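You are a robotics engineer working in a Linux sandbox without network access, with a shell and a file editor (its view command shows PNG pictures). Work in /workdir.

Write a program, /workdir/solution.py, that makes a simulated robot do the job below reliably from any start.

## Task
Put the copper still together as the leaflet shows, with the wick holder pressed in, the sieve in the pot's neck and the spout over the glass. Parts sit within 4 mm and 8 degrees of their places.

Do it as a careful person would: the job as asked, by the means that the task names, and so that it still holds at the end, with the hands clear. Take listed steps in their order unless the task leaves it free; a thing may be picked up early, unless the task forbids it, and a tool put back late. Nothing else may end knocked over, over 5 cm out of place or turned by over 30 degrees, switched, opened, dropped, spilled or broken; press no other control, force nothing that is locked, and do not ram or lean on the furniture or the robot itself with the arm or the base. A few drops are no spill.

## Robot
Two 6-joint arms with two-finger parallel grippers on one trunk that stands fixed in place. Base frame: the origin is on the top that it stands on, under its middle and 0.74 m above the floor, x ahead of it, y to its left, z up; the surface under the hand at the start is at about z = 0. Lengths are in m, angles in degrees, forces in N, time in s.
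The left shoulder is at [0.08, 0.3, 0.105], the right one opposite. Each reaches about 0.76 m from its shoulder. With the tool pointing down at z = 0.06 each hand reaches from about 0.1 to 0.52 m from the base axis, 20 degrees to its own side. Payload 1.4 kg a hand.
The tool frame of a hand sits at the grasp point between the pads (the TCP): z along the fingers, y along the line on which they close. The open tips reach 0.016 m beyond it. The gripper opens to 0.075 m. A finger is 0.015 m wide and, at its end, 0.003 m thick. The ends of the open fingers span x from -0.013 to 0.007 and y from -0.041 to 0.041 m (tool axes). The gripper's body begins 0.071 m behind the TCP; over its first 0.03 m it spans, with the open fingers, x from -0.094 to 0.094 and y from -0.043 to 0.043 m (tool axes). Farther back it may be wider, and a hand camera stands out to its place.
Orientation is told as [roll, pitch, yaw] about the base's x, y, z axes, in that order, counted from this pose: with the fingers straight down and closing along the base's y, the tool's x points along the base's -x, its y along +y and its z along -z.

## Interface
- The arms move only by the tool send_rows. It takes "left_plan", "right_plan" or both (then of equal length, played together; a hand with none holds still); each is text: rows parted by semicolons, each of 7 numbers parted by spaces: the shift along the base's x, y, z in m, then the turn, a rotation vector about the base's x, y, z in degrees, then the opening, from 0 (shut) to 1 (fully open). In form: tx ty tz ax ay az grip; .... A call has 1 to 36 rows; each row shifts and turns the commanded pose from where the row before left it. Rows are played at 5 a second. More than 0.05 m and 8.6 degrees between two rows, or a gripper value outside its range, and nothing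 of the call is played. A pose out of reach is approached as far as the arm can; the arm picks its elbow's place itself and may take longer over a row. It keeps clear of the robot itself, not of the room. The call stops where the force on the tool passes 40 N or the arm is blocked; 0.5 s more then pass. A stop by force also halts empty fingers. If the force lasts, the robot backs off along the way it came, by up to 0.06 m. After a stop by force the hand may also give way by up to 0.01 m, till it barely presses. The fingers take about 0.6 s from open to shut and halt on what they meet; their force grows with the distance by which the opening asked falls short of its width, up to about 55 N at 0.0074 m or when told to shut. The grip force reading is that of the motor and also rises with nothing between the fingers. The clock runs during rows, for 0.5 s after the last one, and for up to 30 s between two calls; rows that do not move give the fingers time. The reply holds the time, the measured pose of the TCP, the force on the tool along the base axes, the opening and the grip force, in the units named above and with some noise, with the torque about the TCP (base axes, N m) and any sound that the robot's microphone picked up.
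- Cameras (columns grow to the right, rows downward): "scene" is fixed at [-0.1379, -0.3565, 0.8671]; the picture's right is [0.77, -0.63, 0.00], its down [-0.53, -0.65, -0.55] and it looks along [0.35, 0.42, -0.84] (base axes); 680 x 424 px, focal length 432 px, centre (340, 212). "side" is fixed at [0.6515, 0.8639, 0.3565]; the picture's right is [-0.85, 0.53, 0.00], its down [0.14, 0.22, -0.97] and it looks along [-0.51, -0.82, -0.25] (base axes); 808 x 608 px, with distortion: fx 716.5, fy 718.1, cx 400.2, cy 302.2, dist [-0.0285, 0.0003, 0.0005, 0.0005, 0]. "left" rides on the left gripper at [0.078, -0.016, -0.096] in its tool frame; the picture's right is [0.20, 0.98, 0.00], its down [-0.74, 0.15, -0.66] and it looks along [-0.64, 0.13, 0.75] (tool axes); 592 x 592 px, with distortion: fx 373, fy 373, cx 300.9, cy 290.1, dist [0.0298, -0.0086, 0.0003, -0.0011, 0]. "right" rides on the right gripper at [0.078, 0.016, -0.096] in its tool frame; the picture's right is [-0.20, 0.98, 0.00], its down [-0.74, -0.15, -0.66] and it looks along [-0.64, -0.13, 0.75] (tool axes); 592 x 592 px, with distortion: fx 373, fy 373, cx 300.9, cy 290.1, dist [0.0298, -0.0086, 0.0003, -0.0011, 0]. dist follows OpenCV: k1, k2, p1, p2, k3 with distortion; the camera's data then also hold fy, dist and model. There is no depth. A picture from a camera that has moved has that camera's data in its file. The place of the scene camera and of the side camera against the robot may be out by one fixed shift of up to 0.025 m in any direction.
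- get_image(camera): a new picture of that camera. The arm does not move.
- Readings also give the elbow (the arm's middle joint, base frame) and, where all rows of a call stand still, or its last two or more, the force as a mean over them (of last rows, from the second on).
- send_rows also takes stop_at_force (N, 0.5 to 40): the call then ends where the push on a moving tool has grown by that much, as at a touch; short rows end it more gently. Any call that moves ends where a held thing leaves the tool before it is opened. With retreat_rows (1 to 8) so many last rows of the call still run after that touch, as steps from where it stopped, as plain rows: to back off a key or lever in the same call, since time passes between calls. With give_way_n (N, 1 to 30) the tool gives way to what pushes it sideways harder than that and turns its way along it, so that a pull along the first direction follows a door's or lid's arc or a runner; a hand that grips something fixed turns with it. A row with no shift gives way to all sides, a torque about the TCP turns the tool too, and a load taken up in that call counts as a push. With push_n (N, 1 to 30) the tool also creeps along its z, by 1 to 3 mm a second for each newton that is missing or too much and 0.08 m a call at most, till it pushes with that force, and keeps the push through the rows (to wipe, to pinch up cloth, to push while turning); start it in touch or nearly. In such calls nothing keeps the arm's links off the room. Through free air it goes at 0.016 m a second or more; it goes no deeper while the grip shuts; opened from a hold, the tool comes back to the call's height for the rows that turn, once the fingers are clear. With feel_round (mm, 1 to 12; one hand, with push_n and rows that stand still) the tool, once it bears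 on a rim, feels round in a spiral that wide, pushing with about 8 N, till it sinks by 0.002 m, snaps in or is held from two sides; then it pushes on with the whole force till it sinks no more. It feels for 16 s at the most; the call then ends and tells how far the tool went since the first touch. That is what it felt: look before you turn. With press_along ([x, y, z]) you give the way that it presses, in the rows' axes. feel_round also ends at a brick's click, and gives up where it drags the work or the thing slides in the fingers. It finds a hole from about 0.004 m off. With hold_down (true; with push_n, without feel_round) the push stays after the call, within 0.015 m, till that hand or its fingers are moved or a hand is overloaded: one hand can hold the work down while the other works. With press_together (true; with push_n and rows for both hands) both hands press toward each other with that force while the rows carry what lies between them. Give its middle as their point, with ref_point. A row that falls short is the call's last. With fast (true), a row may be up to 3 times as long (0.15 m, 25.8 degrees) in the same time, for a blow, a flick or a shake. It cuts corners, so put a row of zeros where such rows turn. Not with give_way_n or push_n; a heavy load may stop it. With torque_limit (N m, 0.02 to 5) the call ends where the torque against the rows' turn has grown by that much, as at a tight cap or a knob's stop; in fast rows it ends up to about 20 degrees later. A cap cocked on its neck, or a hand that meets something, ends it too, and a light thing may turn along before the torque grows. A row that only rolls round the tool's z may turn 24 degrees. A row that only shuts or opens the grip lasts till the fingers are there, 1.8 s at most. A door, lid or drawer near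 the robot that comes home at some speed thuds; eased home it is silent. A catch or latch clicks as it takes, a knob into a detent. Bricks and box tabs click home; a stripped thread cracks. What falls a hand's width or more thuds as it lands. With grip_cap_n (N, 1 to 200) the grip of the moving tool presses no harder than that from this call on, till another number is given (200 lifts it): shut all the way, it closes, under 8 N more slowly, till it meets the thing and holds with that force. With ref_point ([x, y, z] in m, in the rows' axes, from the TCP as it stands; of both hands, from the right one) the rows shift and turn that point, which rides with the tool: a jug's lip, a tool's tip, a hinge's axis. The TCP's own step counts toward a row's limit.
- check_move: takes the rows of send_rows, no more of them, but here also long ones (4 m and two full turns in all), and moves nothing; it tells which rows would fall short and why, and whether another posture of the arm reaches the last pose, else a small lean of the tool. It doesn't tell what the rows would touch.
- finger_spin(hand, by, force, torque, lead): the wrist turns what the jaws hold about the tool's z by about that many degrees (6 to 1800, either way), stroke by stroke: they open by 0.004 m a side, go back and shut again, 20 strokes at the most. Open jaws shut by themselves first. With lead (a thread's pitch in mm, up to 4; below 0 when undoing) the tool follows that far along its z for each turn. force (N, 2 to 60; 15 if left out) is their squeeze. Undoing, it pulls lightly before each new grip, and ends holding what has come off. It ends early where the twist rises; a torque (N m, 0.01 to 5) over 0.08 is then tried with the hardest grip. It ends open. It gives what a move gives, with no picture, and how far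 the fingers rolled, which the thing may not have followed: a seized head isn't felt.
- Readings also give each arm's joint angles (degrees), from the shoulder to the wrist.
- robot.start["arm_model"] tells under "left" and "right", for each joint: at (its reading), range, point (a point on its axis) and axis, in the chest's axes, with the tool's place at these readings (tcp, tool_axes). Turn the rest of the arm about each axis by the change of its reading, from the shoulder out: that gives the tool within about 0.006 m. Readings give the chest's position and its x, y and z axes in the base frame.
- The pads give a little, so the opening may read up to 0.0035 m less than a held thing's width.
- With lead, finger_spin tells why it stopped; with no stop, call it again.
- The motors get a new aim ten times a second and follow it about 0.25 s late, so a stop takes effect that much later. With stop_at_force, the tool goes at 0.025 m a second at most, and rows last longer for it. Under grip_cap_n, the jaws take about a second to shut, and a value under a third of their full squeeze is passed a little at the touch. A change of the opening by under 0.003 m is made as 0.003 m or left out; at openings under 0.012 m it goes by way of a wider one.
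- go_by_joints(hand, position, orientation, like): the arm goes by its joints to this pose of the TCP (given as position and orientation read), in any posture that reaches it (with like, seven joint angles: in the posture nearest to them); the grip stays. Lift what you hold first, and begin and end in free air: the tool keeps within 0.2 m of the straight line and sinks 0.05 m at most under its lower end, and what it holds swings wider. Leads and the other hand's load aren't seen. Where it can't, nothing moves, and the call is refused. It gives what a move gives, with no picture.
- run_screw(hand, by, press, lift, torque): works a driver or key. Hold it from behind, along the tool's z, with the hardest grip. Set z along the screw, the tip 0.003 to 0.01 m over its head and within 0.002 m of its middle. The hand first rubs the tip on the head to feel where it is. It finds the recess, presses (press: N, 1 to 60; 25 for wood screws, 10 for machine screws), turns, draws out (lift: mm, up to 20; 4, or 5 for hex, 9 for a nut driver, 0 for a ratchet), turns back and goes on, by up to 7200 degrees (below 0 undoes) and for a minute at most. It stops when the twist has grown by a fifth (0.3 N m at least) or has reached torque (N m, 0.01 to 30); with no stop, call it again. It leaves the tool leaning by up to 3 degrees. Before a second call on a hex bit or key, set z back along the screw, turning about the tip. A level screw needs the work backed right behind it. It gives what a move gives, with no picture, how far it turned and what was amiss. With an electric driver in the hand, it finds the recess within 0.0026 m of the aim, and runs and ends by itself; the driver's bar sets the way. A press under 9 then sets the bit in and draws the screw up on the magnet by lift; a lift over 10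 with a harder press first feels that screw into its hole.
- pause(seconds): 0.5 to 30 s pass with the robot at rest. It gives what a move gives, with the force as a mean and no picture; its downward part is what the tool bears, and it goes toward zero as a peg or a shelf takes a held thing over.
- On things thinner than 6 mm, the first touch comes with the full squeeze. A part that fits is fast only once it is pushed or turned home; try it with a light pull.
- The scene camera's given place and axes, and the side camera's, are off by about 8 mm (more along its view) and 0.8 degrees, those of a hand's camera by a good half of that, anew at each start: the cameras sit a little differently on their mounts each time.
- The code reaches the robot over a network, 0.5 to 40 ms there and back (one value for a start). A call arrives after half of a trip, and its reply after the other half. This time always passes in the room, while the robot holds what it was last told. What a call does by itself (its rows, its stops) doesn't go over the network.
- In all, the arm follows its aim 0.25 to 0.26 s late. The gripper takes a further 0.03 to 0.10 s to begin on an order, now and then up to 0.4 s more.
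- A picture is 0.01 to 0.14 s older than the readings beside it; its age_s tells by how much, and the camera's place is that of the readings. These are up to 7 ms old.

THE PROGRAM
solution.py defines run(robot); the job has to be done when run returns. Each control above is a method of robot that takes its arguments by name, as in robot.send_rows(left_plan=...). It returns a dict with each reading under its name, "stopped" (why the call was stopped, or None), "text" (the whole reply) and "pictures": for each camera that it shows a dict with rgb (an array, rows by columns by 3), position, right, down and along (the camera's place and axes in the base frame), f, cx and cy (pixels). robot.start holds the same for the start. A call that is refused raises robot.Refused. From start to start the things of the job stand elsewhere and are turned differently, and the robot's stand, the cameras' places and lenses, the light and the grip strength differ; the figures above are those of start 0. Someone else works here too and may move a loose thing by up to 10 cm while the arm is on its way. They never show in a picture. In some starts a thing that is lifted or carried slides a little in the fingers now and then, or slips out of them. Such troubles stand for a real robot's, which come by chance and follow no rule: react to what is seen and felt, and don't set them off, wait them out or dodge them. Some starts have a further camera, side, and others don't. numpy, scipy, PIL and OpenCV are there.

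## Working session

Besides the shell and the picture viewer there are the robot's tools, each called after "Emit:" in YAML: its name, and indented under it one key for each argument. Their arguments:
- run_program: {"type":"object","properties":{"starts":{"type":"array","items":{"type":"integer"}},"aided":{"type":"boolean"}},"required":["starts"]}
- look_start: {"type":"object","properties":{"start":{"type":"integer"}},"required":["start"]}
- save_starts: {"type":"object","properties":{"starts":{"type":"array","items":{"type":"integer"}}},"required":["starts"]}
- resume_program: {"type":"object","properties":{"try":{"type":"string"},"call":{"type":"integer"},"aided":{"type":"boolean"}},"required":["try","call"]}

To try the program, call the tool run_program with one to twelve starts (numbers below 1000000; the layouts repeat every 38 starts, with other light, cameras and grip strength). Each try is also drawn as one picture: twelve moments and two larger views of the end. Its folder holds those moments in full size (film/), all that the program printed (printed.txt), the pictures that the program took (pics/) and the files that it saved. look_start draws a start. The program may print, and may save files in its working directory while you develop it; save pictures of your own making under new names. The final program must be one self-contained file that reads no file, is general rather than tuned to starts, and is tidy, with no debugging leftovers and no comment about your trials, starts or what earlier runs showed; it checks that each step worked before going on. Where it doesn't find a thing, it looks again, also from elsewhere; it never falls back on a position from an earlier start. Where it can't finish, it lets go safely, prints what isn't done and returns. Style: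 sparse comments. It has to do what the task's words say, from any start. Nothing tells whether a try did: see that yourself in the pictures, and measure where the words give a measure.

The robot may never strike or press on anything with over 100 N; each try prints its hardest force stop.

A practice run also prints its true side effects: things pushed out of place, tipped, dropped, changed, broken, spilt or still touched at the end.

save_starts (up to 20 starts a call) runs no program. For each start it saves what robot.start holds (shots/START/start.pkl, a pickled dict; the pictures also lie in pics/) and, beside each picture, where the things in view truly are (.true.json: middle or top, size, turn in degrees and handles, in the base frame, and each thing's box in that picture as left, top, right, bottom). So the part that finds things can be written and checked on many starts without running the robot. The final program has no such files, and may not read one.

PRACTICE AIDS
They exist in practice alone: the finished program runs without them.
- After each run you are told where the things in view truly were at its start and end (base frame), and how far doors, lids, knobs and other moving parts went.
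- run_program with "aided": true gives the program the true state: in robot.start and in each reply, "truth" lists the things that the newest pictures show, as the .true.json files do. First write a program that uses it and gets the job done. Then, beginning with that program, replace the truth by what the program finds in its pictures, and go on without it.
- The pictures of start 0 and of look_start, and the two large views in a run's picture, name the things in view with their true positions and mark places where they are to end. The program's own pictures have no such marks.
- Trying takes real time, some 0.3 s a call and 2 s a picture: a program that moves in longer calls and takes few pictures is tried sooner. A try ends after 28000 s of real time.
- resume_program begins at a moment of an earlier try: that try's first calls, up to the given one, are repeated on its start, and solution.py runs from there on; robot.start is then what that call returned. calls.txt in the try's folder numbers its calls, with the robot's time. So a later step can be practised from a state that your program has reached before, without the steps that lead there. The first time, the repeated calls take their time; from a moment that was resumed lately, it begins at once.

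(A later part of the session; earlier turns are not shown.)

Emit:
run_program:
  starts: [116,121,131,134,142,148,149,114,124,126]
  aided: true

```text
start 116: the program ran to its end; ended at 365 s after 181 calls; force stops 0; side effects: still sieve is still touched; picture: runs/023_start116/film.png
truly, at the start (base frame, m): spirit burner middle [0.036, 0.163, 0.015], turned -22.0 degrees; iron trivet middle [0.2, 0.369, 0.034], turned 5.0 degrees; copper pot middle [-0.098, 0.369, 0.045], turned 45.0 degrees; herb sieve middle [0.309, 0.504, 0.019], turned 174.0 degrees; copper column middle [0.319, 0.308, 0.029], turned -75.0 degrees; copper onion dome middle [0.116, 0.647, 0.037], turned -81.0 degrees; small glass middle [0.302, 0.168, 0.02], turned -10.0 degrees; copper cooling pail middle [0.226, -0.218, 0.045], turned 82.0 degrees; copper coil middle [0.188, 0.018, 0.025], turned -97.0 degrees; swan neck pipe middle [0.32, -0.085, 0.077], turned -90.0 degrees; round thermometer middle [0.079, 0.061, 0.016], turned 120.0 degrees; wick holder middle [0.371, -0.077, 0.011], turned -53.0 degrees; leaflet middle [0.499, 0.2, 0.133], turned -90.0 degrees
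truly, at the end (base frame, m): spirit burner middle [0.18, 0.276, 0.035], turned 75.0 degrees; iron trivet middle [0.18, 0.274, 0.054], turned -90.0 degrees; copper pot middle [0.179, 0.274, 0.125], turned -179.0 degrees; herb sieve middle [0.346, 0.3, 0.377], turned 113.0 degrees; copper column middle [0.319, 0.308, 0.029], turned -75.0 degrees; copper onion dome middle [0.116, 0.647, 0.037], turned -81.0 degrees; small glass middle [0.302, 0.168, 0.02], turned -10.0 degrees; copper cooling pail middle [0.226, -0.218, 0.045], turned 82.0 degrees; copper coil middle [0.188, 0.018, 0.025], turned -97.0 degrees; swan neck pipe middle [0.32, -0.085, 0.077], turned -90.0 degrees; round thermometer middle [0.079, 0.061, 0.016], turned 120.0 degrees; wick holder middle [0.18, 0.276, 0.055], turned -155.0 degrees; leaflet middle [0.499, 0.2, 0.133], turned -90.0 degrees
t 365 calls 181 pics 53 cpu 257 MB 270 todo ['sieve', 'column', 'dome']

start 121: the program ran to its end; ended at 805 s after 511 calls; force stops 0; side effects: still gauge on the floor; picture: runs/023_start121/film.png
truly, at the start (base frame, m): spirit burner middle [0.226, 0.303, 0.015], turned 140.0 degrees; iron trivet middle [0.237, 0.425, 0.034], turned -79.0 degrees; copper pot middle [0.463, 0.538, 0.045], turned 65.0 degrees; herb sieve middle [0.477, 0.103, 0.019], turned -69.0 degrees; copper column middle [0.47, 0.34, 0.029], turned -12.0 degrees; copper onion dome middle [0.335, 0.567, 0.037], turned 91.0 degrees; small glass middle [0.317, -0.298, 0.02], turned -105.0 degrees; copper cooling pail middle [0.333, -0.089, 0.045], turned -98.0 degrees; copper coil middle [0.197, -0.142, 0.024], turned -123.0 degrees; swan neck pipe middle [0.47, -0.135, 0.077], turned -90.0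 degrees; round thermometer middle [0.462, 0.004, 0.016], turned 81.0 degrees; wick holder middle [0.517, -0.17, 0.011], turned -61.0 degrees; leaflet middle [0.634, 0.179, 0.133], turned -87.0 degrees
truly, at the end (base frame, m): spirit burner middle [0.331, 0.226, 0.035], turned -171.0 degrees; iron trivet middle [0.33, 0.225, 0.054], turned -90.0 degrees; copper pot middle [0.513, 0.184, 0.057], turned 127.0 degrees; herb sieve middle [0.531, -0.006, 0.018], turned 100.0 degrees; copper column middle [0.527, -0.025, 0.024], turned 128.0 degrees; copper onion dome middle [0.464, -0.022, 0.026], turned -65.0 degrees; small glass middle [0.331, 0.028, 0.043], turned -26.0 degrees; copper cooling pail middle [0.33, 0.081, 0.115], turned -90.0 degrees; copper coil middle [0.33, 0.095, 0.135], turned -174.0 degrees; swan neck pipe middle [0.077, -0.214, 0.01], turned -16.0 degrees; round thermometer middle [0.609, -0.692, -0.73], turned -171.0 degrees; wick holder middle [0.331, 0.226, 0.055], turned -101.0 degrees; leaflet middle [0.64, 0.179, 0.133], turned -86.0 degrees
t 805 calls 511 pics 137 cpu 117 MB 206 todo ['thermometer']

start 131: the program ran to its end; ended at 645 s after 417 calls; force stops 0; side effects: none; picture: runs/023_start131/film.png
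truly, at the start (base frame, m): spirit burner middle [0.216, 0.063, 0.015], turned 59.0 degrees; iron trivet middle [0.457, 0.037, 0.034], turned 9.0 degrees; copper pot middle [0.109, 0.081, 0.045], turned 92.0 degrees; herb sieve middle [0.317, 0.026, 0.019], turned -158.0 degrees; copper column middle [0.471, -0.144, 0.029], turned 169.0 degrees; copper onion dome middle [0.238, 0.326, 0.037], turned 145.0 degrees; small glass middle [0.155, -0.238, 0.02], turned 145.0 degrees; copper cooling pail middle [0.194, -0.092, 0.045], turned 85.0 degrees; copper coil middle [0.358, -0.442, 0.024], turned 77.0 degrees; swan neck pipe middle [0.47, -0.435, 0.077], turned -90.0 degrees; round thermometer middle [0.372, -0.539, 0.016], turned 56.0 degrees; wick holder middle [0.516, -0.422, 0.011], turned -106.0 degrees
truly, at the end (base frame, m): spirit burner middle [0.331, -0.076, 0.035], turned 33.0 degrees; iron trivet middle [0.33, -0.075, 0.054], turned 30.0 degrees; copper pot middle [0.33, -0.076, 0.125], turned 90.0 degrees; herb sieve middle [0.331, -0.076, 0.169], turned -150.0 degrees; copper column middle [0.33, -0.076, 0.187], turned 135.0 degrees; copper onion dome middle [0.33, -0.076, 0.24], turned 46.0 degrees; small glass middle [0.33, -0.27, 0.04], turned 62.0 degrees; copper cooling pail middle [0.33, -0.219, 0.115], turned -90.0 degrees; copper coil middle [0.331, -0.206, 0.135], turned -174.0 degrees; swan neck pipe middle [0.139, -0.61, 0.01], turned -11.0 degrees; round thermometer middle [0.372, -0.539, 0.016], turned 56.0 degrees; wick holder middle [0.331, -0.076, 0.055], turned 131.0 degrees
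t 645 calls 417 pics 114 cpu 145 MB 195 todo ['coil', 'pipe', 'thermometer']

start 134: the program ran to its end; ended at 503 s after 310 calls; force stops 0; side effects: still cooler is still touched; picture: runs/023_start134/film.png
truly, at the start (base frame, m): spirit burner middle [0.19, 0.015, 0.015], turned -37.0 degrees; iron trivet middle [0.275, 0.434, 0.034], turned -170.0 degrees; copper pot middle [0.443, 0.285, 0.045], turned -35.0 degrees; herb sieve middle [0.475, 0.132, 0.019], turned -172.0 degrees; copper column middle [0.489, 0.444, 0.029], turned 37.0 degrees; copper onion dome middle [0.401, 0.43, 0.037], turned -90.0 degrees; small glass middle [0.21, 0.106, 0.02], turned -104.0 degrees; copper cooling pail middle [0.4, -0.312, 0.045], turned 94.0 degrees; copper coil middle [0.334, -0.298, 0.024], turned -9.0 degrees; swan neck pipe middle [0.47, -0.185, 0.077], turned -90.0 degrees; round thermometer middle [0.556, -0.156, 0.016], turned 126.0 degrees; wick holder middle [0.316, -0.338, 0.011], turned -44.0 degrees; leaflet middle [0.633, 0.105, 0.133], turned -93.0 degrees
truly, at the end (base frame, m): spirit burner middle [0.331, 0.174, 0.035], turned 77.0 degrees; iron trivet middle [0.33, 0.175, 0.054], turned 150.0 degrees; copper pot middle [0.33, 0.174, 0.125], turned -72.0 degrees; herb sieve middle [0.33, 0.175, 0.169], turned -105.0 degrees; copper column middle [0.329, 0.174, 0.187], turned 76.0 degrees; copper onion dome middle [0.33, 0.173, 0.24], turned -106.0 degrees; small glass middle [0.33, -0.02, 0.04], turned -90.0 degrees; copper cooling pail middle [0.357, -0.308, 0.377], turned -107.0 degrees; copper coil middle [0.158, -0.119, 0.024], turned -153.0 degrees; swan neck pipe middle [0.47, -0.185, 0.077],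 turned -90.0 degrees; round thermometer middle [0.556, -0.156, 0.016], turned 126.0 degrees; wick holder middle [0.331, 0.174, 0.055], turned 125.0 degrees
t 503 calls 310 pics 92 cpu 309 MB 295 todo ['pail', 'coil', 'pipe']

start 142: the program ran to its end; ended at 635 s after 457 calls; force stops 0; side effects: none; picture: runs/023_start142/film.png
truly, at the start (base frame, m): spirit burner middle [0.494, 0.139, 0.015], turned 70.0 degrees; iron trivet middle [0.289, 0.287, 0.034], turned 75.0 degrees; copper pot middle [0.576, 0.264, 0.045], turned -83.0 degrees; herb sieve middle [0.102, 0.065, 0.019], turned -41.0 degrees; copper column middle [0.254, 0.41, 0.029], turned -70.0 degrees; copper onion dome middle [0.39, 0.151, 0.037], turned 47.0 degrees; small glass middle [0.34, -0.475, 0.02], turned -5.0 degrees; copper cooling pail middle [0.341, -0.3, 0.045], turned -81.0 degrees; copper coil middle [0.181, -0.491, 0.024], turned 158.0 degrees; swan neck pipe middle [0.47, -0.335, 0.077], turned -90.0 degrees; round thermometer middle [0.478, -0.137, 0.016], turned 89.0 degrees; wick holder middle [0.432, -0.275, 0.011], turned -94.0 degrees; leaflet middle [0.649, -0.05, 0.133], turned -90.0 degrees
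truly, at the end (base frame, m): spirit burner middle [0.33, 0.024, 0.035], turned 45.0 degrees; iron trivet middle [0.33, 0.025, 0.054], turned 30.0 degrees; copper pot middle [0.329, 0.025, 0.125], turned -119.0 degrees; herb sieve middle [0.33, 0.025, 0.169], turned -31.0 degrees; copper column middle [0.329, 0.025, 0.187], turned -74.0 degrees; copper onion dome middle [0.329, 0.025, 0.24], turned 45.0 degrees; small glass middle [0.33, -0.17, 0.04], turned 117.0 degrees; copper cooling pail middle [0.33, -0.118, 0.115], turned -90.0 degrees; copper coil middle [0.33, -0.105, 0.135], turned -156.0 degrees; swan neck pipe middle [0.33, -0.04, 0.251], turned -90.0 degrees; round thermometer middle [0.33, 0.025, 0.316], turned 76.0 degrees
t 635 calls 457 pics 124 cpu 73 MB 170 todo []

start 148: the program ran to its end; ended at 528 s after 334 calls; force stops 0; side effects: none; picture: runs/023_start148/film.png
truly, at the start (base frame, m): spirit burner middle [0.217, 0.044, 0.015], turned 64.0 degrees; iron trivet middle [0.151, 0.16, 0.034], turned -20.0 degrees; copper pot middle [0.377, 0.315, 0.045], turned 99.0 degrees; herb sieve middle [0.195, -0.231, 0.019], turned -36.0 degrees; copper column middle [0.444, 0.031, 0.029], turned 113.0 degrees; copper onion dome middle [0.359, 0.067, 0.037], turned 173.0 degrees; small glass middle [0.451, -0.183, 0.02], turned -54.0 degrees; copper cooling pail middle [0.578, -0.448, 0.045], turned -129.0 degrees; copper coil middle [0.439, -0.56, 0.024], turned -2.0 degrees; swan neck pipe middle [0.47, -0.435, 0.077], turned -90.0 degrees; round thermometer middle [0.074, -0.457, 0.016], turned -100.0 degrees; wick holder middle [0.441, -0.249, 0.011], turned -92.0 degrees; leaflet middle [0.622, -0.067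, 0.133], turned -91.0 degrees
truly, at the end (base frame, m): spirit burner middle [0.331, -0.075, 0.035], turned 43.0 degrees; iron trivet middle [0.33, -0.075, 0.054], turned -90.0 degrees; copper pot middle [0.33, -0.075, 0.125], turned 60.0 degrees; herb sieve middle [0.331, -0.076, 0.169], turned 30.0 degrees; copper column middle [0.33, -0.075, 0.187], turned 136.0 degrees; copper onion dome middle [0.33, -0.075, 0.24], turned -120.0 degrees; small glass middle [0.331, -0.271, 0.04], turned -60.0 degrees; copper cooling pail middle [0.578, -0.448, 0.045], turned -129.0 degrees; copper coil middle [0.439, -0.56, 0.024], turned -2.0 degrees; swan neck pipe middle [0.098, -0.101, 0.01], turned 170.0 degrees; round thermometer middle [0.074, -0.457, 0.016], turned -100.0 degrees; wick holder middle [0.331, -0.075, 0.055], turned 40.0 degrees
t 528 calls 334 pics 97 cpu 224 MB 230 todo ['pail', 'coil', 'pipe']

start 149: the program ran to its end; ended at 664 s after 409 calls; force stops 0; side effects: still gauge is still touched; picture: runs/023_start149/film.png
truly, at the start (base frame, m): spirit burner middle [0.177, 0.02, 0.015], turned 35.0 degrees; iron trivet middle [0.145, 0.143, 0.034], turned 151.0 degrees; copper pot middle [0.453, 0.057, 0.045], turned 118.0 degrees; herb sieve middle [0.22, -0.204, 0.019], turned -118.0 degrees; copper column middle [0.306, -0.016, 0.029], turned -144.0 degrees; copper onion dome middle [0.133, -0.116, 0.037], turned -66.0 degrees; small glass middle [0.46, -0.251, 0.02], turned -121.0 degrees; copper cooling pail middle [0.349, -0.559, 0.045], turned -58.0 degrees; copper coil middle [0.219, -0.488, 0.024], turned -176.0 degrees; swan neck pipe middle [0.47, -0.535, 0.077], turned -90.0 degrees; round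 thermometer middle [0.367, -0.446, 0.016], turned 27.0 degrees; wick holder middle [0.503, -0.335, 0.011], turned -176.0 degrees; leaflet middle [0.649, -0.25, 0.133], turned -90.0 degrees
truly, at the end (base frame, m): spirit burner middle [0.33, -0.176, 0.035], turned 119.0 degrees; iron trivet middle [0.33, -0.175, 0.054], turned 150.0 degrees; copper pot middle [0.331, -0.175, 0.125], turned 104.0 degrees; herb sieve middle [0.33, -0.175, 0.169], turned -179.0 degrees; copper column middle [0.331, -0.175, 0.187], turned -75.0 degrees; copper onion dome middle [0.331, -0.175, 0.24], turned -61.0 degrees; small glass middle [0.33, -0.371, 0.04], turned -135.0 degrees; copper cooling pail middle [0.331, -0.318, 0.115], turned -90.0 degrees; copper coil middle [0.33, -0.305, 0.135], turned 23.0 degrees; swan neck pipe middle [0.33, -0.24, 0.251], turned -90.0 degrees; round thermometer middle [0.142, -0.289, 0.04], turned -31.0 degrees; wick holder middle [0.33, -0.176, 0.055], turned 117.0 degrees
t 664 calls 409 pics 122 cpu 177 MB 238 todo ['thermometer']

start 114: the program ran to its end; ended at 450 s after 303 calls; force stops 0; side effects: still coil is still touched; picture: runs/023_start114/film.png
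truly, at the start (base frame, m): spirit burner middle [0.197, 0.389, 0.015], turned 69.0 degrees; iron trivet middle [0.295, 0.432, 0.034], turned -178.0 degrees; copper pot middle [0.442, 0.19, 0.045], turned -54.0 degrees; herb sieve middle [0.469, 0.328, 0.019], turned -72.0 degrees; copper column middle [0.301, 0.331, 0.029], turned -139.0 degrees; copper onion dome middle [0.185, 0.478, 0.037], turned -72.0 degrees; small glass middle [0.142, -0.232, 0.02], turned -20.0 degrees; copper cooling pail middle [0.366, -0.214, 0.045], turned -148.0 degrees; copper coil middle [0.176, 0.186, 0.024], turned 177.0 degrees; swan neck pipe middle [0.47, -0.135, 0.077], turned -90.0 degrees; round thermometer middle [0.447, -0.002, 0.016], turned -55.0 degrees; wick holder middle [0.388, -0.062, 0.011], turned -98.0 degrees; leaflet middle [0.634, 0.145, 0.133], turned -91.0 degrees
truly, at the end (base frame, m): spirit burner middle [0.33, 0.226, 0.035], turned 90.0 degrees; iron trivet middle [0.33, 0.225, 0.054], turned 150.0 degrees; copper pot middle [0.33, 0.225, 0.125], turned -45.0 degrees; herb sieve middle [0.329, 0.225, 0.169], turned -75.0 degrees; copper column middle [0.33, 0.225, 0.187], turned -120.0 degrees; copper onion dome middle [0.33, 0.225, 0.24], turned -105.0 degrees; small glass middle [0.329, 0.029, 0.04], turned -90.0 degrees; copper cooling pail middle [0.33, 0.081, 0.115], turned -89.0 degrees; copper coil middle [0.179, 0.186, 0.05], turned 178.0 degrees; swan neck pipe middle [0.47, -0.135, 0.077], turned -90.0 degrees; round thermometer middle [0.447, -0.002, 0.016], turned -55.0 degrees; wick holder middle [0.33, 0.226, 0.055], turned -155.0 degrees
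t 450 calls 303 pics 91 cpu 147 MB 272 todo ['coil', 'pipe', 'thermometer']

start 124: the program ran to its end; ended at 633 s after 441 calls; force stops 0; side effects: none; picture: runs/023_start124/film.png
truly, at the start (base frame, m): spirit burner middle [0.203, 0.22, 0.015], turned 8.0 degrees; iron trivet middle [0.117, 0.438, 0.034], turned -135.0 degrees; copper pot middle [0.462, 0.258, 0.045], turned 1.0 degrees; herb sieve middle [0.442, 0.475, 0.019], turned 33.0 degrees; copper column middle [0.427, 0.557, 0.029], turned 83.0 degrees; small glass middle [0.185, 0.02, 0.02], turned 101.0 degrees; copper cooling pail middle [0.451, 0.082, 0.045], turned 5.0 degrees; copper coil middle [0.326, -0.205, 0.025], turned 126.0 degrees; swan neck pipe middle [0.47, -0.135, 0.077], turned -90.0 degrees; round thermometer middle [0.596, -0.105, 0.016], turned -174.0 degrees; wick holder middle [0.412, 0.005, 0.011], turned 152.0 degrees; leaflet middle [0.634, 0.147, 0.133], turned -91.0 degrees
truly, at the end (base frame, m): spirit burner middle [0.331, 0.225, 0.035], turned -147.0 degrees; iron trivet middle [0.33, 0.225, 0.054], turned 30.0 degrees; copper pot middle [0.33, 0.225, 0.125], turned -1.0 degrees; herb sieve middle [0.329, 0.224, 0.169], turned -15.0 degrees; copper column middle [0.329, 0.224, 0.187], turned 75.0 degrees; copper onion dome middle [0.329, 0.224, 0.24], turned 30.0 degrees; small glass middle [0.331, 0.028, 0.04], turned 60.0 degrees; copper cooling pail middle [0.329, 0.081, 0.115], turned -90.0 degrees; copper coil middle [0.329, 0.094, 0.135], turned -172.0 degrees; swan neck pipe middle [0.329, 0.159, 0.251], turned -90.0 degrees; round thermometer middle [0.329, 0.224, 0.316], turned 102.0 degrees; wick holder middle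 [0.331, 0.225, 0.055], turned -146.0 degrees; leaflet middle [0.634, 0.147, 0.133], turned -91.0 degrees
t 633 calls 441 pics 128 cpu 64 MB 189 todo []

start 126: the program ran to its end; ended at 638 s after 450 calls; force stops 0; side effects: none; picture: runs/023_start126/film.png
truly, at the start (base frame, m): spirit burner middle [0.197, -0.01, 0.015], turned -177.0 degrees; iron trivet middle [0.467, 0.034, 0.034], turned 169.0 degrees; copper pot middle [0.5, 0.312, 0.045], turned 146.0 degrees; herb sieve middle [0.225, 0.22, 0.019], turned 134.0 degrees; copper column middle [0.348, 0.31, 0.029], turned 78.0 degrees; copper onion dome middle [0.477, 0.162, 0.037], turned -30.0 degrees; small glass middle [0.148, -0.24, 0.02], turned -111.0 degrees; copper cooling pail middle [0.377, -0.443, 0.045], turned 74.0 degrees; copper coil middle [0.211, -0.467, 0.024], turned -95.0 degrees; swan neck pipe middle [0.47, -0.335, 0.077], turned -90.0 degrees; round thermometer middle [0.332, -0.222, 0.015], turned 88.0 degrees; wick holder middle [0.179, -0.307, 0.011], turned 140.0 degrees; leaflet middle [0.649, -0.05, 0.133], turned -90.0 degrees
truly, at the end (base frame, m): spirit burner middle [0.331, 0.025, 0.035], turned -1.0 degrees; iron trivet middle [0.33, 0.025, 0.054], turned 150.0 degrees; copper pot middle [0.33, 0.024, 0.125], turned 105.0 degrees; copper column middle [0.33, 0.024, 0.187], turned -30.0 degrees; copper onion dome middle [0.33, 0.024, 0.24], turned -17.0 degrees; small glass middle [0.329, -0.171, 0.04], turned -180.0 degrees; copper cooling pail middle [0.33, -0.118, 0.115], turned -90.0 degrees; copper coil middle [0.33, -0.105, 0.135], turned 101.0 degrees; swan neck pipe middle [0.331, -0.041, 0.251], turned -90.0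 degrees; round thermometer middle [0.331, 0.024, 0.316], turned 113.0 degrees; wick holder middle [0.331, 0.025, 0.055], turned -150.0 degrees
t 638 calls 450 pics 123 cpu 76 MB 233 todo []
```

```bash
cd /workdir; tail -5 tmp/t3.log; ps aux | grep python | head; ls; ls src dev data | head -150; wc -l src/*.py dev/*.py
```

```text
7000 0.36 0.8726
7500 0.38 0.8503
8000 0.41 0.8501
8500 0.44 0.8374
9000 0.46 0.8141
agent     6668  0.0  0.0   4320  2652 ?        S    03:59   0:00 grep python
build.py
data
dev
pics
runs
shots
solution.py
src
start0
tmp
data:
boot.pkl
fit38.pkl
fit39.pkl
fit40.pkl
fit41.pkl
fit42.pkl
fit43.pkl
fit44.pkl
fit45.pkl
fit46.pkl
fit47.pkl
fit48.pkl
fit49.pkl
fit50.pkl
fit51.pkl
fit52.pkl
fit53.pkl
fit54.pkl
fit55.pkl
fit56.pkl
fit57.pkl
fit58.pkl
fit59.pkl
fit60.pkl
fit61.pkl
fit62.pkl
fit63.pkl
fit64.pkl
fit65.pkl
fit66.pkl
fit67.pkl
fit68.pkl
fit69.pkl
fit70.pkl
fit71.pkl
fit72.pkl
fit73.pkl
fit74.pkl
fit75.pkl
poses.pkl
r1.pkl
s38.pkl
s39.pkl
s40.pkl
s41.pkl
s42.pkl
s43.pkl
s44.pkl
s45.pkl
s46.pkl
s47.pkl
s48.pkl
s49.pkl
s50.pkl
s51.pkl
s52.pkl
s53.pkl
s54.pkl
s55.pkl
s56.pkl
s57.pkl
s58.pkl
s59.pkl
s60.pkl
s61.pkl
s62.pkl
s63.pkl
s64.pkl
s65.pkl
s66.pkl
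s67.pkl
s68.pkl
s69.pkl
s70.pkl
s71.pkl
s72.pkl
s73.pkl
s74.pkl
s75.pkl
w.pkl
w0.pkl
w1.pkl
w2.pkl
w3.pkl

dev:
__pycache__
ba.py
collect.py
data.py
errfit.py
ex.py
exp1.py
exp2.py
geom.py
kin.py
label.py
layouts.pkl
mont.py
params.json
pmodel.py
q1.py
q2.py
q3.py
q4.py
refine.py
replay.py
rv.py
sfm.py
still.py
t2.py
t3.py
t4.py
t5.py
tplan.py
train.py
truth.py
wrap.py

src:
a_kin.py
b_geom.py
c_models.py
d_world.py
e_motion.py
f_net.py
g_sight.py
h_plan.py
i_job.py
   143 src/a_kin.py
   218 src/b_geom.py
    94 src/c_models.py
   339 src/d_world.py
   122 src/e_motion.py
    61 src/f_net.py
   447 src/g_sight.py
   321 src/h_plan.py
   303 src/i_job.py
   123 dev/ba.py
    48 dev/collect.py
    45 dev/data.py
    22 dev/errfit.py
    99 dev/ex.py
    17 dev/exp1.py
    34 dev/exp2.py
   215 dev/geom.py
    99 dev/kin.py
    91 dev/label.py
    14 dev/mont.py
    84 dev/pmodel.py
    14 dev/q1.py
    21 dev/q2.py
    12 dev/q3.py
     8 dev/q4.py
    45 dev/refine.py
    30 dev/replay.py
    27 dev/rv.py
    66 dev/sfm.py
  2040 dev/still.py
    16 dev/t2.py
    21 dev/t3.py
    25 dev/t4.py
    13 dev/t5.py
    25 dev/tplan.py
   152 dev/train.py
    31 dev/truth.py
   141 dev/wrap.py
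  5626 total
```

```bash
cd /workdir; cat src/a_kin.py src/b_geom.py src/c_models.py
```

```text
"""Puts the copper still together with two arms and their hand cameras."""
import base64
import zlib
from collections import namedtuple
from functools import cache, cached_property

import cv2
import numpy as np
from scipy.sparse.csgraph import dijkstra
from scipy.spatial import ConvexHull, cKDTree
from scipy.spatial.transform import Rotation

MM, DEG = 1e-3, np.pi / 180
UP = np.array([0.0, 0.0, 1.0])
FAR = 0.05


class Trouble(Exception):
    """A step did not go as planned."""


# ---------------------------------------------------------------- poses

def dot(a, b):
    return (a * b).sum(-1)


def norm(v):
    return np.linalg.norm(v, axis=-1)


def unit(v):
    v = np.asarray(v, float)
    return v / np.maximum(norm(v), 1e-12)[..., None]


def pose(R=None, p=(0, 0, 0)):
    p = np.asarray(p, float)
    R = np.eye(3) if R is None else np.asarray(R, float)
    T = np.zeros(np.broadcast_shapes(R.shape[:-2], p.shape[:-1]) + (4, 4))
    T[..., :3, :3], T[..., :3, 3], T[..., 3, 3] = R, p, 1
    return T


def shift(p):
    return pose(None, p)


def spin(axis, angle):
    """Turns about the x, y or z axis (0, 1, 2)."""
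    c, s, i, j = np.cos(angle), np.sin(angle), (axis + 1) % 3, (axis + 2) % 3
    T = np.zeros(np.shape(angle) + (4, 4)) + np.eye(4)
    T[..., i, i], T[..., i, j], T[..., j, i], T[..., j, j] = c, -s, s, c
    return T


def inv(T):
    R = T[..., :3, :3].swapaxes(-1, -2)
    return pose(R, -(R @ T[..., :3, 3:])[..., 0])


def apply(T, points):
    return np.asarray(points) @ T[..., :3, :3].swapaxes(-1, -2) + (T[..., None, :3, 3] if T.ndim > 2 else T[:3, 3])


def nudge(T, step):
    """T shifted by step[:3] and turned about its origin by step[3:], both in the outer axes."""
    return pose(Rotation.from_rotvec(step[..., 3:]).as_matrix() @ T[..., :3, :3], T[..., :3, 3] + step[..., :3])


def offset(A, B):
    """The step that nudges A to B."""
    turn = Rotation.from_matrix(B[..., :3, :3] @ A[..., :3, :3].swapaxes(-1, -2)).as_rotvec()
    return np.concatenate([B[..., :3, 3] - A[..., :3, 3], turn], -1)


def small(step):
    return nudge(np.eye(4), np.asarray(step, float))


def tilt(T):
    return np.arccos(np.clip(T[..., 2, 2], -1, 1))


def heading(T):
    return np.arctan2(T[1, 0] - T[0, 1], T[0, 0] + T[1, 1])


# ---------------------------------------------------------------- kinematics

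SIDE = {'left': 1.0, 'right': -1.0}
DOWN = np.diag([-1.0, 1.0, -1.0])
UPPER, FORE, FORE_BEND, WRIST, TOOL_Z, TOOL_X = 0.264, 0.25224, 13.76 * DEG, 0.074, 0.1663, 0.044
LIMITS = DEG * np.array([[-145, -80, 42, -88, -80, -118], [145, 110, 165, 88, 80, 118]])
FULL = 0.075


def foot(hand):
    return np.array([0.06, 0.3 * SIDE[hand], 0.105])


def links(q):
    """Frames of the upper arm, forearm, wrist and tool, from the arm's foot."""
    q = np.moveaxis(np.asarray(q, float), -1, 0)
    upper = spin(2, q[0]) @ shift([0.02, 0, 0]) @ spin(1, q[1])
    fore = upper @ shift([0, 0, UPPER]) @ spin(1, q[2])
    wrist = fore @ shift([-FORE * np.sin(FORE_BEND), 0, FORE * np.cos(FORE_BEND)]) @ spin(1, q[3])
    tool = wrist @ shift([0, 0, WRIST]) @ spin(0, -q[4]) @ spin(2, q[5]) @ shift([TOOL_X, 0, TOOL_Z])
    return upper, fore, wrist, tool


def joints(T):
    """Joint angles for tool poses given from the arm's foot; out of reach, the elbow is straight."""
    x, z = T[..., :3, 0], T[..., :3, 2]
    knuckle = T[..., :3, 3] - TOOL_Z * z - TOOL_X * x
    q0 = np.arctan2(knuckle[..., 1], knuckle[..., 0])
    out = np.stack([np.cos(q0), np.sin(q0), 0 * q0], -1)
    across = np.cross(UP, out)
    pitch = np.arctan2(dot(z, out), z[..., 2]) % (2 * np.pi)
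    r, h = dot(knuckle, out) - 0.02 - WRIST * np.sin(pitch), knuckle[..., 2] - WRIST * np.cos(pitch)
    bend = np.arccos(np.clip((r * r + h * h - UPPER ** 2 - FORE ** 2) / (2 * UPPER * FORE), -1, 1))
    q1 = np.arctan2(r, h) - np.arctan2(FORE * np.sin(bend), UPPER + FORE * np.cos(bend))
    x0 = out * np.cos(pitch)[..., None] - UP * np.sin(pitch)[..., None]
    return np.stack([q0, q1, bend + FORE_BEND, pitch - q1 - bend - FORE_BEND,
                     np.arcsin(np.clip(dot(z, across), -1, 1)), np.arctan2(dot(x, np.cross(z, x0)), dot(x, x0))], -1)


def room(q):
    """How far the joints are from their limits and the wrist from the base axis, as an angle."""
    elbow, pitch = q[..., 1] + q[..., 2], q[..., 1:4].sum(-1)
    out = 0.02 + UPPER * np.sin(q[..., 1]) + FORE * np.sin(elbow - FORE_BEND) + WRIST * np.sin(pitch)
    return np.minimum(np.minimum(q - LIMITS[0], LIMITS[1] - q).min(-1), 4 * (out - 0.06))


def read_pose(reply, hand):
    R = Rotation.from_euler('xyz', reply[hand + '_orientation'], degrees=True).as_matrix() @ DOWN
    return pose(R, reply[hand + '_position'])


def mount(hand):
    s = SIDE[hand]
    u, _, vt = np.linalg.svd([[0.2031 * s, -0.7389, -0.6425], [0.9792, 0.1533 * s, 0.1333 * s], [0, -0.6562, 0.7546]])
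    return pose(u @ vt, [0.078, -0.016 * s, -0.096])
from a_kin import *


# ---------------------------------------------------------------- solids

def spread(counts):
    """For runs of the given lengths: the run of each element and the fraction along it."""
    counts = np.maximum(np.ceil(counts), 1).astype(int)
    run = np.repeat(np.arange(len(counts)), counts)
    return run, (np.arange(len(run)) - (np.cumsum(counts) - counts)[run] + 0.5) / counts[run]


def bezier(points, count):
    a, b, c, d = np.array(points, float)
    t = np.linspace(0, 1, count)[:, None]
    return (1 - t) ** 3 * a + 3 * t * (1 - t) ** 2 * b + 3 * t * t * (1 - t) * c + t ** 3 * d


class Lathe:
    """A turned solid about z. Profile rows: radius, height (mm) and the label of the faces from there on."""

    def __init__(self, profile, at=(0, 0, 0), notch=0.0):
        self.rz = np.array([p[:2] for p in profile], float) * MM
        self.at, self.notch, self.labels = np.array(at, float) * MM, notch * MM, []
        for p in profile[:-1]:
            self.labels.append(p[2] if len(p) > 2 else self.labels[-1])
        self.step = np.diff(self.rz, axis=0)
        self.normal = unit(self.step[:, ::-1] * [1, -1])
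        middle = (self.rz[:, 1].min() + self.rz[:, 1].max()) / 2
        self.centre, self.radius = self.at + middle * UP, norm(self.rz - [0, middle]).max()

    def kept(self, x, y):
        return (x < 0) | (abs(y) >= self.notch)

    def place(self, rz, turn):
        return np.c_[rz[:, 0] * np.cos(turn), rz[:, 0] * np.sin(turn), rz[:, 1]]

    def hit(self, eye, rays):
        o = eye - self.at
        (r0, z0), (dr, dz) = self.rz[:-1].T, self.step.T
        flat = abs(dz) < 1e-7
        slope = dr / np.where(flat, 1, dz)
        aa, ab = dot(rays[:, :2], rays[:, :2])[:, None], (rays[:, :2] @ o[:2])[:, None]
        rise = rays[:, 2:] + 1e-12
        a, b = r0 + slope * (o[2] - z0), slope * rise
        A, B = aa - b * b, ab - a * b
        disc = B * B - A * (o[:2] @ o[:2] - a * a)
        t = (-B - np.sign(dz) * np.sqrt(np.maximum(disc, 0))) / (A + 1e-18)
        u = np.where(disc > 0, (o[2] + t * rise - z0) / np.where(flat, 1, dz), -1)
        t[:, flat] = (z0[flat] - o[2]) / rise
        r2 = o[:2] @ o[:2] + t[:, flat] * (2 * ab + t[:, flat] * aa)
        u[:, flat] = (np.sqrt(np.maximum(r2, 0)) - r0[flat]) / dr[flat]
        ok = (u >= 0) & (u <= 1) & (t > 0)
        if self.notch:
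            ok &= self.kept(o[0] + t * rays[:, :1], o[1] + t * rays[:, 1:2])
        t[~ok] = np.inf
        return t.min(1), t.argmin(1)

    def edges(self, eye, spacing):
        """Points on the creases and the outline, their directions and the outward normals there."""
        o = eye - self.at
        far, bearing = np.hypot(o[0], o[1]), np.arctan2(o[1], o[0])
        (r, z), n, before = self.rz[:-1].T, self.normal, np.roll(self.normal, 1, 0)
        i, u = spread(2 * np.pi * r / spacing)
        turn = 2 * np.pi * u
        view = np.c_[far * np.cos(turn - bearing) - r[i], o[2] - z[i]]
        front, front_before = dot(view, n[i]) > 0, dot(view, before[i]) > 0
        crease = (dot(n, before) < 0.8) | (np.array(self.labels) != np.roll(self.labels, 1))
        ok = (r[i] > 0) & ((front != front_before) | (front & crease[i]))
        i, turn = i[ok], turn[ok]
        c = (r - n[:, 1] * (o[2] - z) / (n[:, 0] + 1e-12)) / (far + 1e-12)
        j, u = spread(norm(self.step) / spacing)
        j, u = j[abs(c[j]) < 1], u[abs(c[j]) < 1]
        side = bearing + np.r_[np.arccos(c[j]), -np.arccos(c[j])]
        j, u = np.tile(j, 2), np.tile(u, 2)
        points = self.place(np.r_[self.rz[i], self.rz[j] + u[:, None] * self.step[j]], np.r_[turn, side])
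        along = np.r_[np.c_[-np.sin(turn), np.cos(turn), 0 * turn], unit(self.place(self.step[j], side))]
        out = self.place(np.r_[unit(n + before)[i], n[j]], np.r_[turn, side])
        ok = self.kept(points[:, 0], points[:, 1])
        return points[ok] + self.at, along[ok], out[ok]

    @cached_property
    def field(self):
        cell, corner = 0.5 * MM, np.array([0, self.rz[:, 1].min() - FAR])
        solid = np.zeros(((self.rz.max(0) + FAR - corner) / cell + 2).astype(int)[::-1], np.uint8)
        cv2.fillPoly(solid, [np.rint((self.rz - corner) / cell).astype(np.int32)], 1)
        inside, outside = (cv2.distanceTransform(m, cv2.DIST_L2, cv2.DIST_MASK_PRECISE) for m in (solid, 1 - solid))
        return cell, corner[1], (outside - inside) * cell

    def distance(self, points):
        cell, low, field = self.field
        x, y, z = (points - self.at).T
        row = np.clip((z - low) / cell + 0.5, 0, len(field) - 1).astype(int)
        return field[row, np.minimum(np.hypot(x, y) / cell + 0.5, field.shape[1] - 1).astype(int)]

    def balls(self, spacing):
        j, u = spread(norm(self.step) / spacing)
        rz = self.rz[j] + (u - u[np.searchsorted(j, j)])[:, None] * self.step[j]
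        i, u = spread(2 * np.pi * rz[:, 0] / spacing)
        return np.c_[self.place(rz[i], 2 * np.pi * u) + self.at, 0 * u]


class Tube:
    """A round tube along a path (mm)."""

    def __init__(self, path, thickness, label):
        self.path, self.bore, self.labels = np.array(path, float) * MM, thickness * MM / 2, [label]
        self.beads = self.middle(0.4 * self.bore)
        self.tree = cKDTree(self.beads)
        self.centre = (self.path.min(0) + self.path.max(0)) / 2
        self.radius = norm(self.path - self.centre).max() + self.bore

    def middle(self, spacing):
        length = np.r_[0, np.cumsum(norm(np.diff(self.path, axis=0)))]
        s = np.linspace(0, length[-1], int(length[-1] / spacing) + 2)
        return np.stack([np.interp(s, length, a) for a in self.path.T], 1)

    def hit(self, eye, rays):
        c = self.beads - eye
        mid = rays @ c.T
        i, j = np.nonzero(mid > np.sqrt(np.maximum(dot(c, c) - self.bore ** 2, 0)))
        t = np.full(len(rays), np.inf)
        np.minimum.at(t, i, mid[i, j] - np.sqrt(np.maximum(mid[i, j] ** 2 - dot(c, c)[j] + self.bore ** 2, 0)))
        return t, np.zeros(len(t), int)

    def edges(self, eye, spacing):
        mid = self.middle(spacing)
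        along = unit(np.gradient(mid, axis=0))
        view = eye - mid - along * dot(eye - mid, along)[:, None]
        lean = np.minimum(self.bore / norm(view), 1)[:, None]
        side = np.cross(along, unit(view)) * np.sqrt(1 - lean ** 2)
        out = np.r_[unit(view) * lean + side, unit(view) * lean - side]
        return np.r_[mid, mid] + self.bore * out, np.r_[along, along], out

    def distance(self, points):
        return self.tree.query(points, distance_upper_bound=2 * FAR)[0] - self.bore

    def balls(self, spacing):
        mid = self.middle(spacing)
        return np.c_[mid, np.full(len(mid), self.bore)]


class Hull:
    """The convex hull of some corners (mm)."""

    def __init__(self, corners, label):
        self.corners, self.labels = np.array(corners, float) * MM, [label]
        hull = ConvexHull(self.corners)
        self.planes = np.unique(hull.equations.round(9), axis=0)
        n = hull.equations[:, :3]
        sides = np.array([(*np.delete(hull.simplices[f], k), f, g) for f in range(len(n))
                          for k, g in enumerate(hull.neighbors[f]) if f < g and n[f] @ n[g] < 0.9999])
        self.ends, self.faces = sides[:, :2], n[sides[:, 2:]]
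        self.centre = (self.corners.min(0) + self.corners.max(0)) / 2
        self.radius = norm(self.corners - self.centre).max()

    def hit(self, eye, rays):
        rate = rays @ self.planes[:, :3].T + 1e-15
        t = -(self.planes[:, :3] @ eye + self.planes[:, 3]) / rate
        near, far = np.where(rate < 0, t, -np.inf).max(1), np.where(rate > 0, t, np.inf).min(1)
        return np.where((near < far) & (near > 0), near, np.inf), np.zeros(len(t), int)

    def edges(self, eye, spacing):
        a, b = self.corners[self.ends.T]
        front = dot(self.faces, (eye - a)[:, None]) > 0
        shown = (front[:, 0] != front[:, 1]) | (front[:, 0] & (dot(self.faces[:, 0], self.faces[:, 1]) < 0.8))
        i, u = spread(norm(b - a) / spacing)
        i, u = i[shown[i]], u[shown[i]]
        return a[i] + (b - a)[i] * u[:, None], unit(b - a)[i], unit(self.faces.sum(1))[i]

    def distance(self, points):
        return (self.planes[:, :3] @ points.T + self.planes[:, 3:]).max(0)

    def balls(self, spacing):
        return np.c_[self.corners, np.zeros(len(self.corners))]


def box(xs, ys, zs, label=''):
    return Hull([(x, y, z) for x in xs for y in ys for z in zs], label)


class Shape:
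    """Some solids that make one body."""

    def __init__(self, *solids):
        self.solids = solids
        points = np.concatenate([s.balls(5 * MM) for s in solids])
        self.low, self.high = (points[:, :3] - points[:, 3:]).min(0), (points[:, :3] + points[:, 3:]).max(0)
        self.centre = (self.low + self.high) / 2
        self.radius = (norm(points[:, :3] - self.centre) + points[:, 3]).max() + MM

    @cached_property
    def balls(self):
        spacing = 4 * MM + self.radius / 7
        balls = np.concatenate([s.balls(spacing) for s in self.solids])
        balls = balls[np.argsort(-norm(balls[:, :3] - self.centre))]
        return balls[np.unique(np.rint(balls[:, :3] / spacing), axis=0, return_index=True)[1]]

    @cached_property
    def classes(self):
        return [np.array([LABELS.index(label) for label in s.labels]) for s in self.solids]

    def cast(self, T, eye, rays):
        """Distance to the first face that each ray meets, and the class of that face."""
        eye, rays = apply(inv(T), eye), rays @ T[:3, :3]
        best, kind = np.full(len(rays), np.inf), np.zeros(len(rays), int)
        for solid, classes in zip(self.solids, self.classes):
            c = solid.centre - eye
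            mid = rays @ c
            near = np.flatnonzero((c @ c - mid * mid < solid.radius ** 2) & (mid > -solid.radius))
            if len(near):
                t, face = solid.hit(eye, rays[near])
                nearer = t < best[near]
                best[near[nearer]], kind[near[nearer]] = t[nearer], classes[face[nearer]]
        return best, kind

    def distance(self, points):
        return np.min([s.distance(points) for s in self.solids], 0)
from b_geom import *


# ---------------------------------------------------------------- the kit (mm)

def ring(inner, outer, low, high, bevel, label, **more):
    return Lathe([(inner, low, label), (outer, low), (outer, high), (inner + bevel, high), (inner, high - bevel),
                  (inner, low)], **more)


def post(radius, low, high, label, at):
    return Lathe([(0, low, label), (radius, low), (radius, high), (0, high)], at=at)


def helix():
    turn = np.linspace(270, 1440, 80) * DEG
    return np.r_[bezier([(0, 0, 33.5), (-16.8, -3.4, 36.5), (-15.7, -23.9, 38.3), (0, -21.9, 40)], 14)[:-1],
                 np.c_[21.9 * np.cos(turn), 21.9 * np.sin(turn), 29.14 + 2.305 * turn],
                 bezier([(21.9, 0, 87.1), (23.7, 13.9, 88.5), (3.3, 17.3, 91), (0, 0, 91.8)], 14)[1:]]


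def finger():
    tip = [(x, y, z) for x, z, thick in ((-5, 15.5, 2.3), (6.1, 15.5, 2.3), (6.4, 12.9, 2.8)) for y in (0, thick)]
    mid = [(-27.9, 0, -16.6), (7.9, 0, -16.6), (-27.9, 6.6, -16.6), (8.5, 6.6, -16.6)]
    top = [(x, y, -58) for x in (-55.8, 10.7) for y in (0, 21.9)]
    root = [(x, y, -71) for x in (-100, 10.7) for y in (0, 21.9)]
    return Shape(Hull(tip + mid, 'hand'), Hull(mid + top, 'hand'), Hull(top + root, 'hand'))


LEGS = [(43 * np.cos(a * DEG), 43 * np.sin(a * DEG), 0) for a in (90, 210, 330)]
SHAPES = {
    'board': Shape(
        box((-64.4, 230), (-64.6, 64.6), (0, 20), 'board'),
        ring(24.6, 28, 20, 27, 1.1, 'board ring'),
        ring(20.7, 24.1, 20, 25, 1.1, 'board ring', at=(196, 0, 0)),
        *(ring(4.3, 7.9, 20, 32, 1.1, 'board socket', at=at) for at in LEGS),
        ring(36.5, 41.1, 70, 84, 1.5, 'board rim', at=(130, 0, 0), notch=8),
        Lathe([(0, 20, 'board stand'), (35.9, 20), (25.4, 25.5), (25.4, 57), (32, 64.9), (41, 64.9), (41, 70), (0, 70)],
              at=(130, 0, 0)),
        box((280.2, 480.6), (-77.5, -33.1), (0, 20), 'board strip'),
        box((275.6, 445.8), (122, 158.2), (0, 7.8), 'board rack'),
        post(13, 7.8, 104, 'board rack', (295.7, 140.1, 0)), post(13, 7.8, 22, 'board rack', (425.7, 140.1, 0))),
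    'leaflet': Shape(
        Hull([(x, y, z) for x in (-210.4, 210.4) for y, z in ((-96.7, 4.5), (50.4, 259.7), (53, 258.3), (-94, 0))],
             'leaflet')),
    'burner': Shape(Lathe(
        [(0, 0, 'burner'), (23, 0), (23.9, 1), (23.9, 18.8, 'burner top'), (12.1, 30), (8.1, 30), (7.3, 29.2),
         (7.3, 18.4), (0, 18.4)])),
    'wick': Shape(Lathe(
        [(0, 0, 'wick plug'), (5.5, 0), (6.6, 1.1), (6.7, 9.2, 'wick'), (11, 9.2), (11, 20.8),
         (3, 20.8, 'wick tip'), (3.1, 28.1), (0, 28.1)])),
    'trivet': Shape(
        ring(37.7, 47.9, 58.1, 67.9, 1.5, 'trivet'),
        *(Lathe([(0, 0, 'trivet leg'), (2.6, 0), (3.6, 1), (3.6, 58.1), (0, 58.1)], at=at) for at in LEGS)),
    'pot': Shape(Lathe(
        [(0, 0, 'pot'), (34.6, 0), (35.6, 1), (35.6, 7.7), (43.2, 7.7), (47, 16), (49.2, 24), (50, 32), (48.9, 40),
         (46.3, 48), (41.6, 56), (33.8, 63), (24, 70, 'pot neck'), (24, 89.9), (21.9, 89.9), (20.7, 88.6, 'pot inside'),
         (20.7, 71), (17, 71), (17, 70), (40, 40), (33, 5), (0, 5)])),
    'sieve': Shape(Lathe(
        [(0, 0, 'sieve'), (19.8, 0), (19.8, 2.5), (2.6, 2.5, 'sieve knob'), (2.6, 20), (6.1, 22.5), (6.3, 34.2),
         (5, 36.5), (0, 36.5)])),
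    'column': Shape(Lathe(
        [(17, 0, 'column foot'), (19.3, 0), (20.1, 0.8), (20.1, 11.6, 'column'), (23.9, 11.6), (23.9, 29.5),
         (24.1, 29.5), (24.1, 36.8), (23.9, 36.8), (23.9, 56.8), (22, 56.8), (20.7, 55.4, 'column inside'), (20.7, 15.6),
         (17, 15.6), (17, 0)])),
    'dome': Shape(Lathe(
        [(0, 0, 'dome foot'), (19, 0), (19.9, 0.9), (19.9, 11.8), (23.8, 11.8, 'dome'), (27.2, 18), (29, 24), (29.4, 30),
         (28.3, 36.5), (24.3, 44), (17.4, 50), (11.6, 56), (9.5, 60.2, 'dome neck'), (9.5, 74), (7.4, 74), (5.5, 72.1),
         (5.5, 60), (0, 60)])),
    'glass': Shape(Lathe(
        [(0, 0, 'glass'), (19.3, 0), (20.1, 40), (17, 40, 'glass inside'), (17, 6), (0, 6)])),
    'pail': Shape(
        Lathe([(0, 0, 'pail'), (34.5, 0), (35.5, 1), (35.5, 85.3), (37.5, 86.9), (37.5, 89.7), (33.6, 89.7, 'pail inside'),
               (33.6, 2.5), (12, 2.5), (12, 33), (9.8, 33), (5.7, 22), (5.7, 2.5), (0, 2.5)]),
        Tube([(34, 0, 11.5), (54.4, 0, 9.3), (59.9, 0, 4)], 6.2, 'pail spout')),
    'coil': Shape(
        Lathe([(0, 0, 'coil stem'), (4, 0), (5, 1), (5, 33.3), (0, 33.3)]),
        Tube(helix(), 6.85, 'coil'),
        Lathe([(0, 90.8, 'coil cup'), (4.7, 90.8), (9, 99.3), (9, 116.3), (10.7, 122), (8.9, 122), (5.5, 117.7),
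               (5.5, 105), (0, 105)])),
    'pipe': Shape(
        Lathe([(0, 81.2, 'pipe end'), (4, 81.2), (5, 82.2), (5, 93.2), (10.3, 93.2), (10.3, 95.5), (6.1, 98.7, 'pipe well'),
               (6.1, 132.7), (3.7, 132.7), (2.8, 131.8), (2.8, 112), (0, 112)]),
        Lathe([(0, 0, 'pipe end'), (4, 0), (5, 1), (5, 11.8), (10.3, 11.8), (10.3, 14.1), (6.1, 17.3), (0, 17.3)],
              at=(130, 0, 0)),
        Tube(bezier([(0, 0, 98.8), (38.4, 0, 133.7), (139.4, 0, 127.8), (130, 0, 20.3)], 40), 9.6, 'pipe')),
    'thermometer': Shape(Lathe(
        [(0, 0, 'thermometer stem'), (2, 0), (2.4, 0.5), (2.4, 16.1, 'thermometer'), (14.9, 19), (14.9, 30.4),
         (14.1, 30.4, 'thermometer dial'), (0, 30.4)])),
}
FIXTURES, PARTS = list(SHAPES)[:2], list(SHAPES)[2:]
FINGER, PALM = finger(), Shape(box((-100, 12), (-43, 43), (-95, -68), 'hand'))
LABELS = ['', 'hand', *dict.fromkeys(label for shape in SHAPES.values() for s in shape.solids for label in s.labels)]
OWNER = np.array([list(SHAPES).index(label.split()[0]) if k > 1 else -1 for k, label in enumerate(LABELS)])
```

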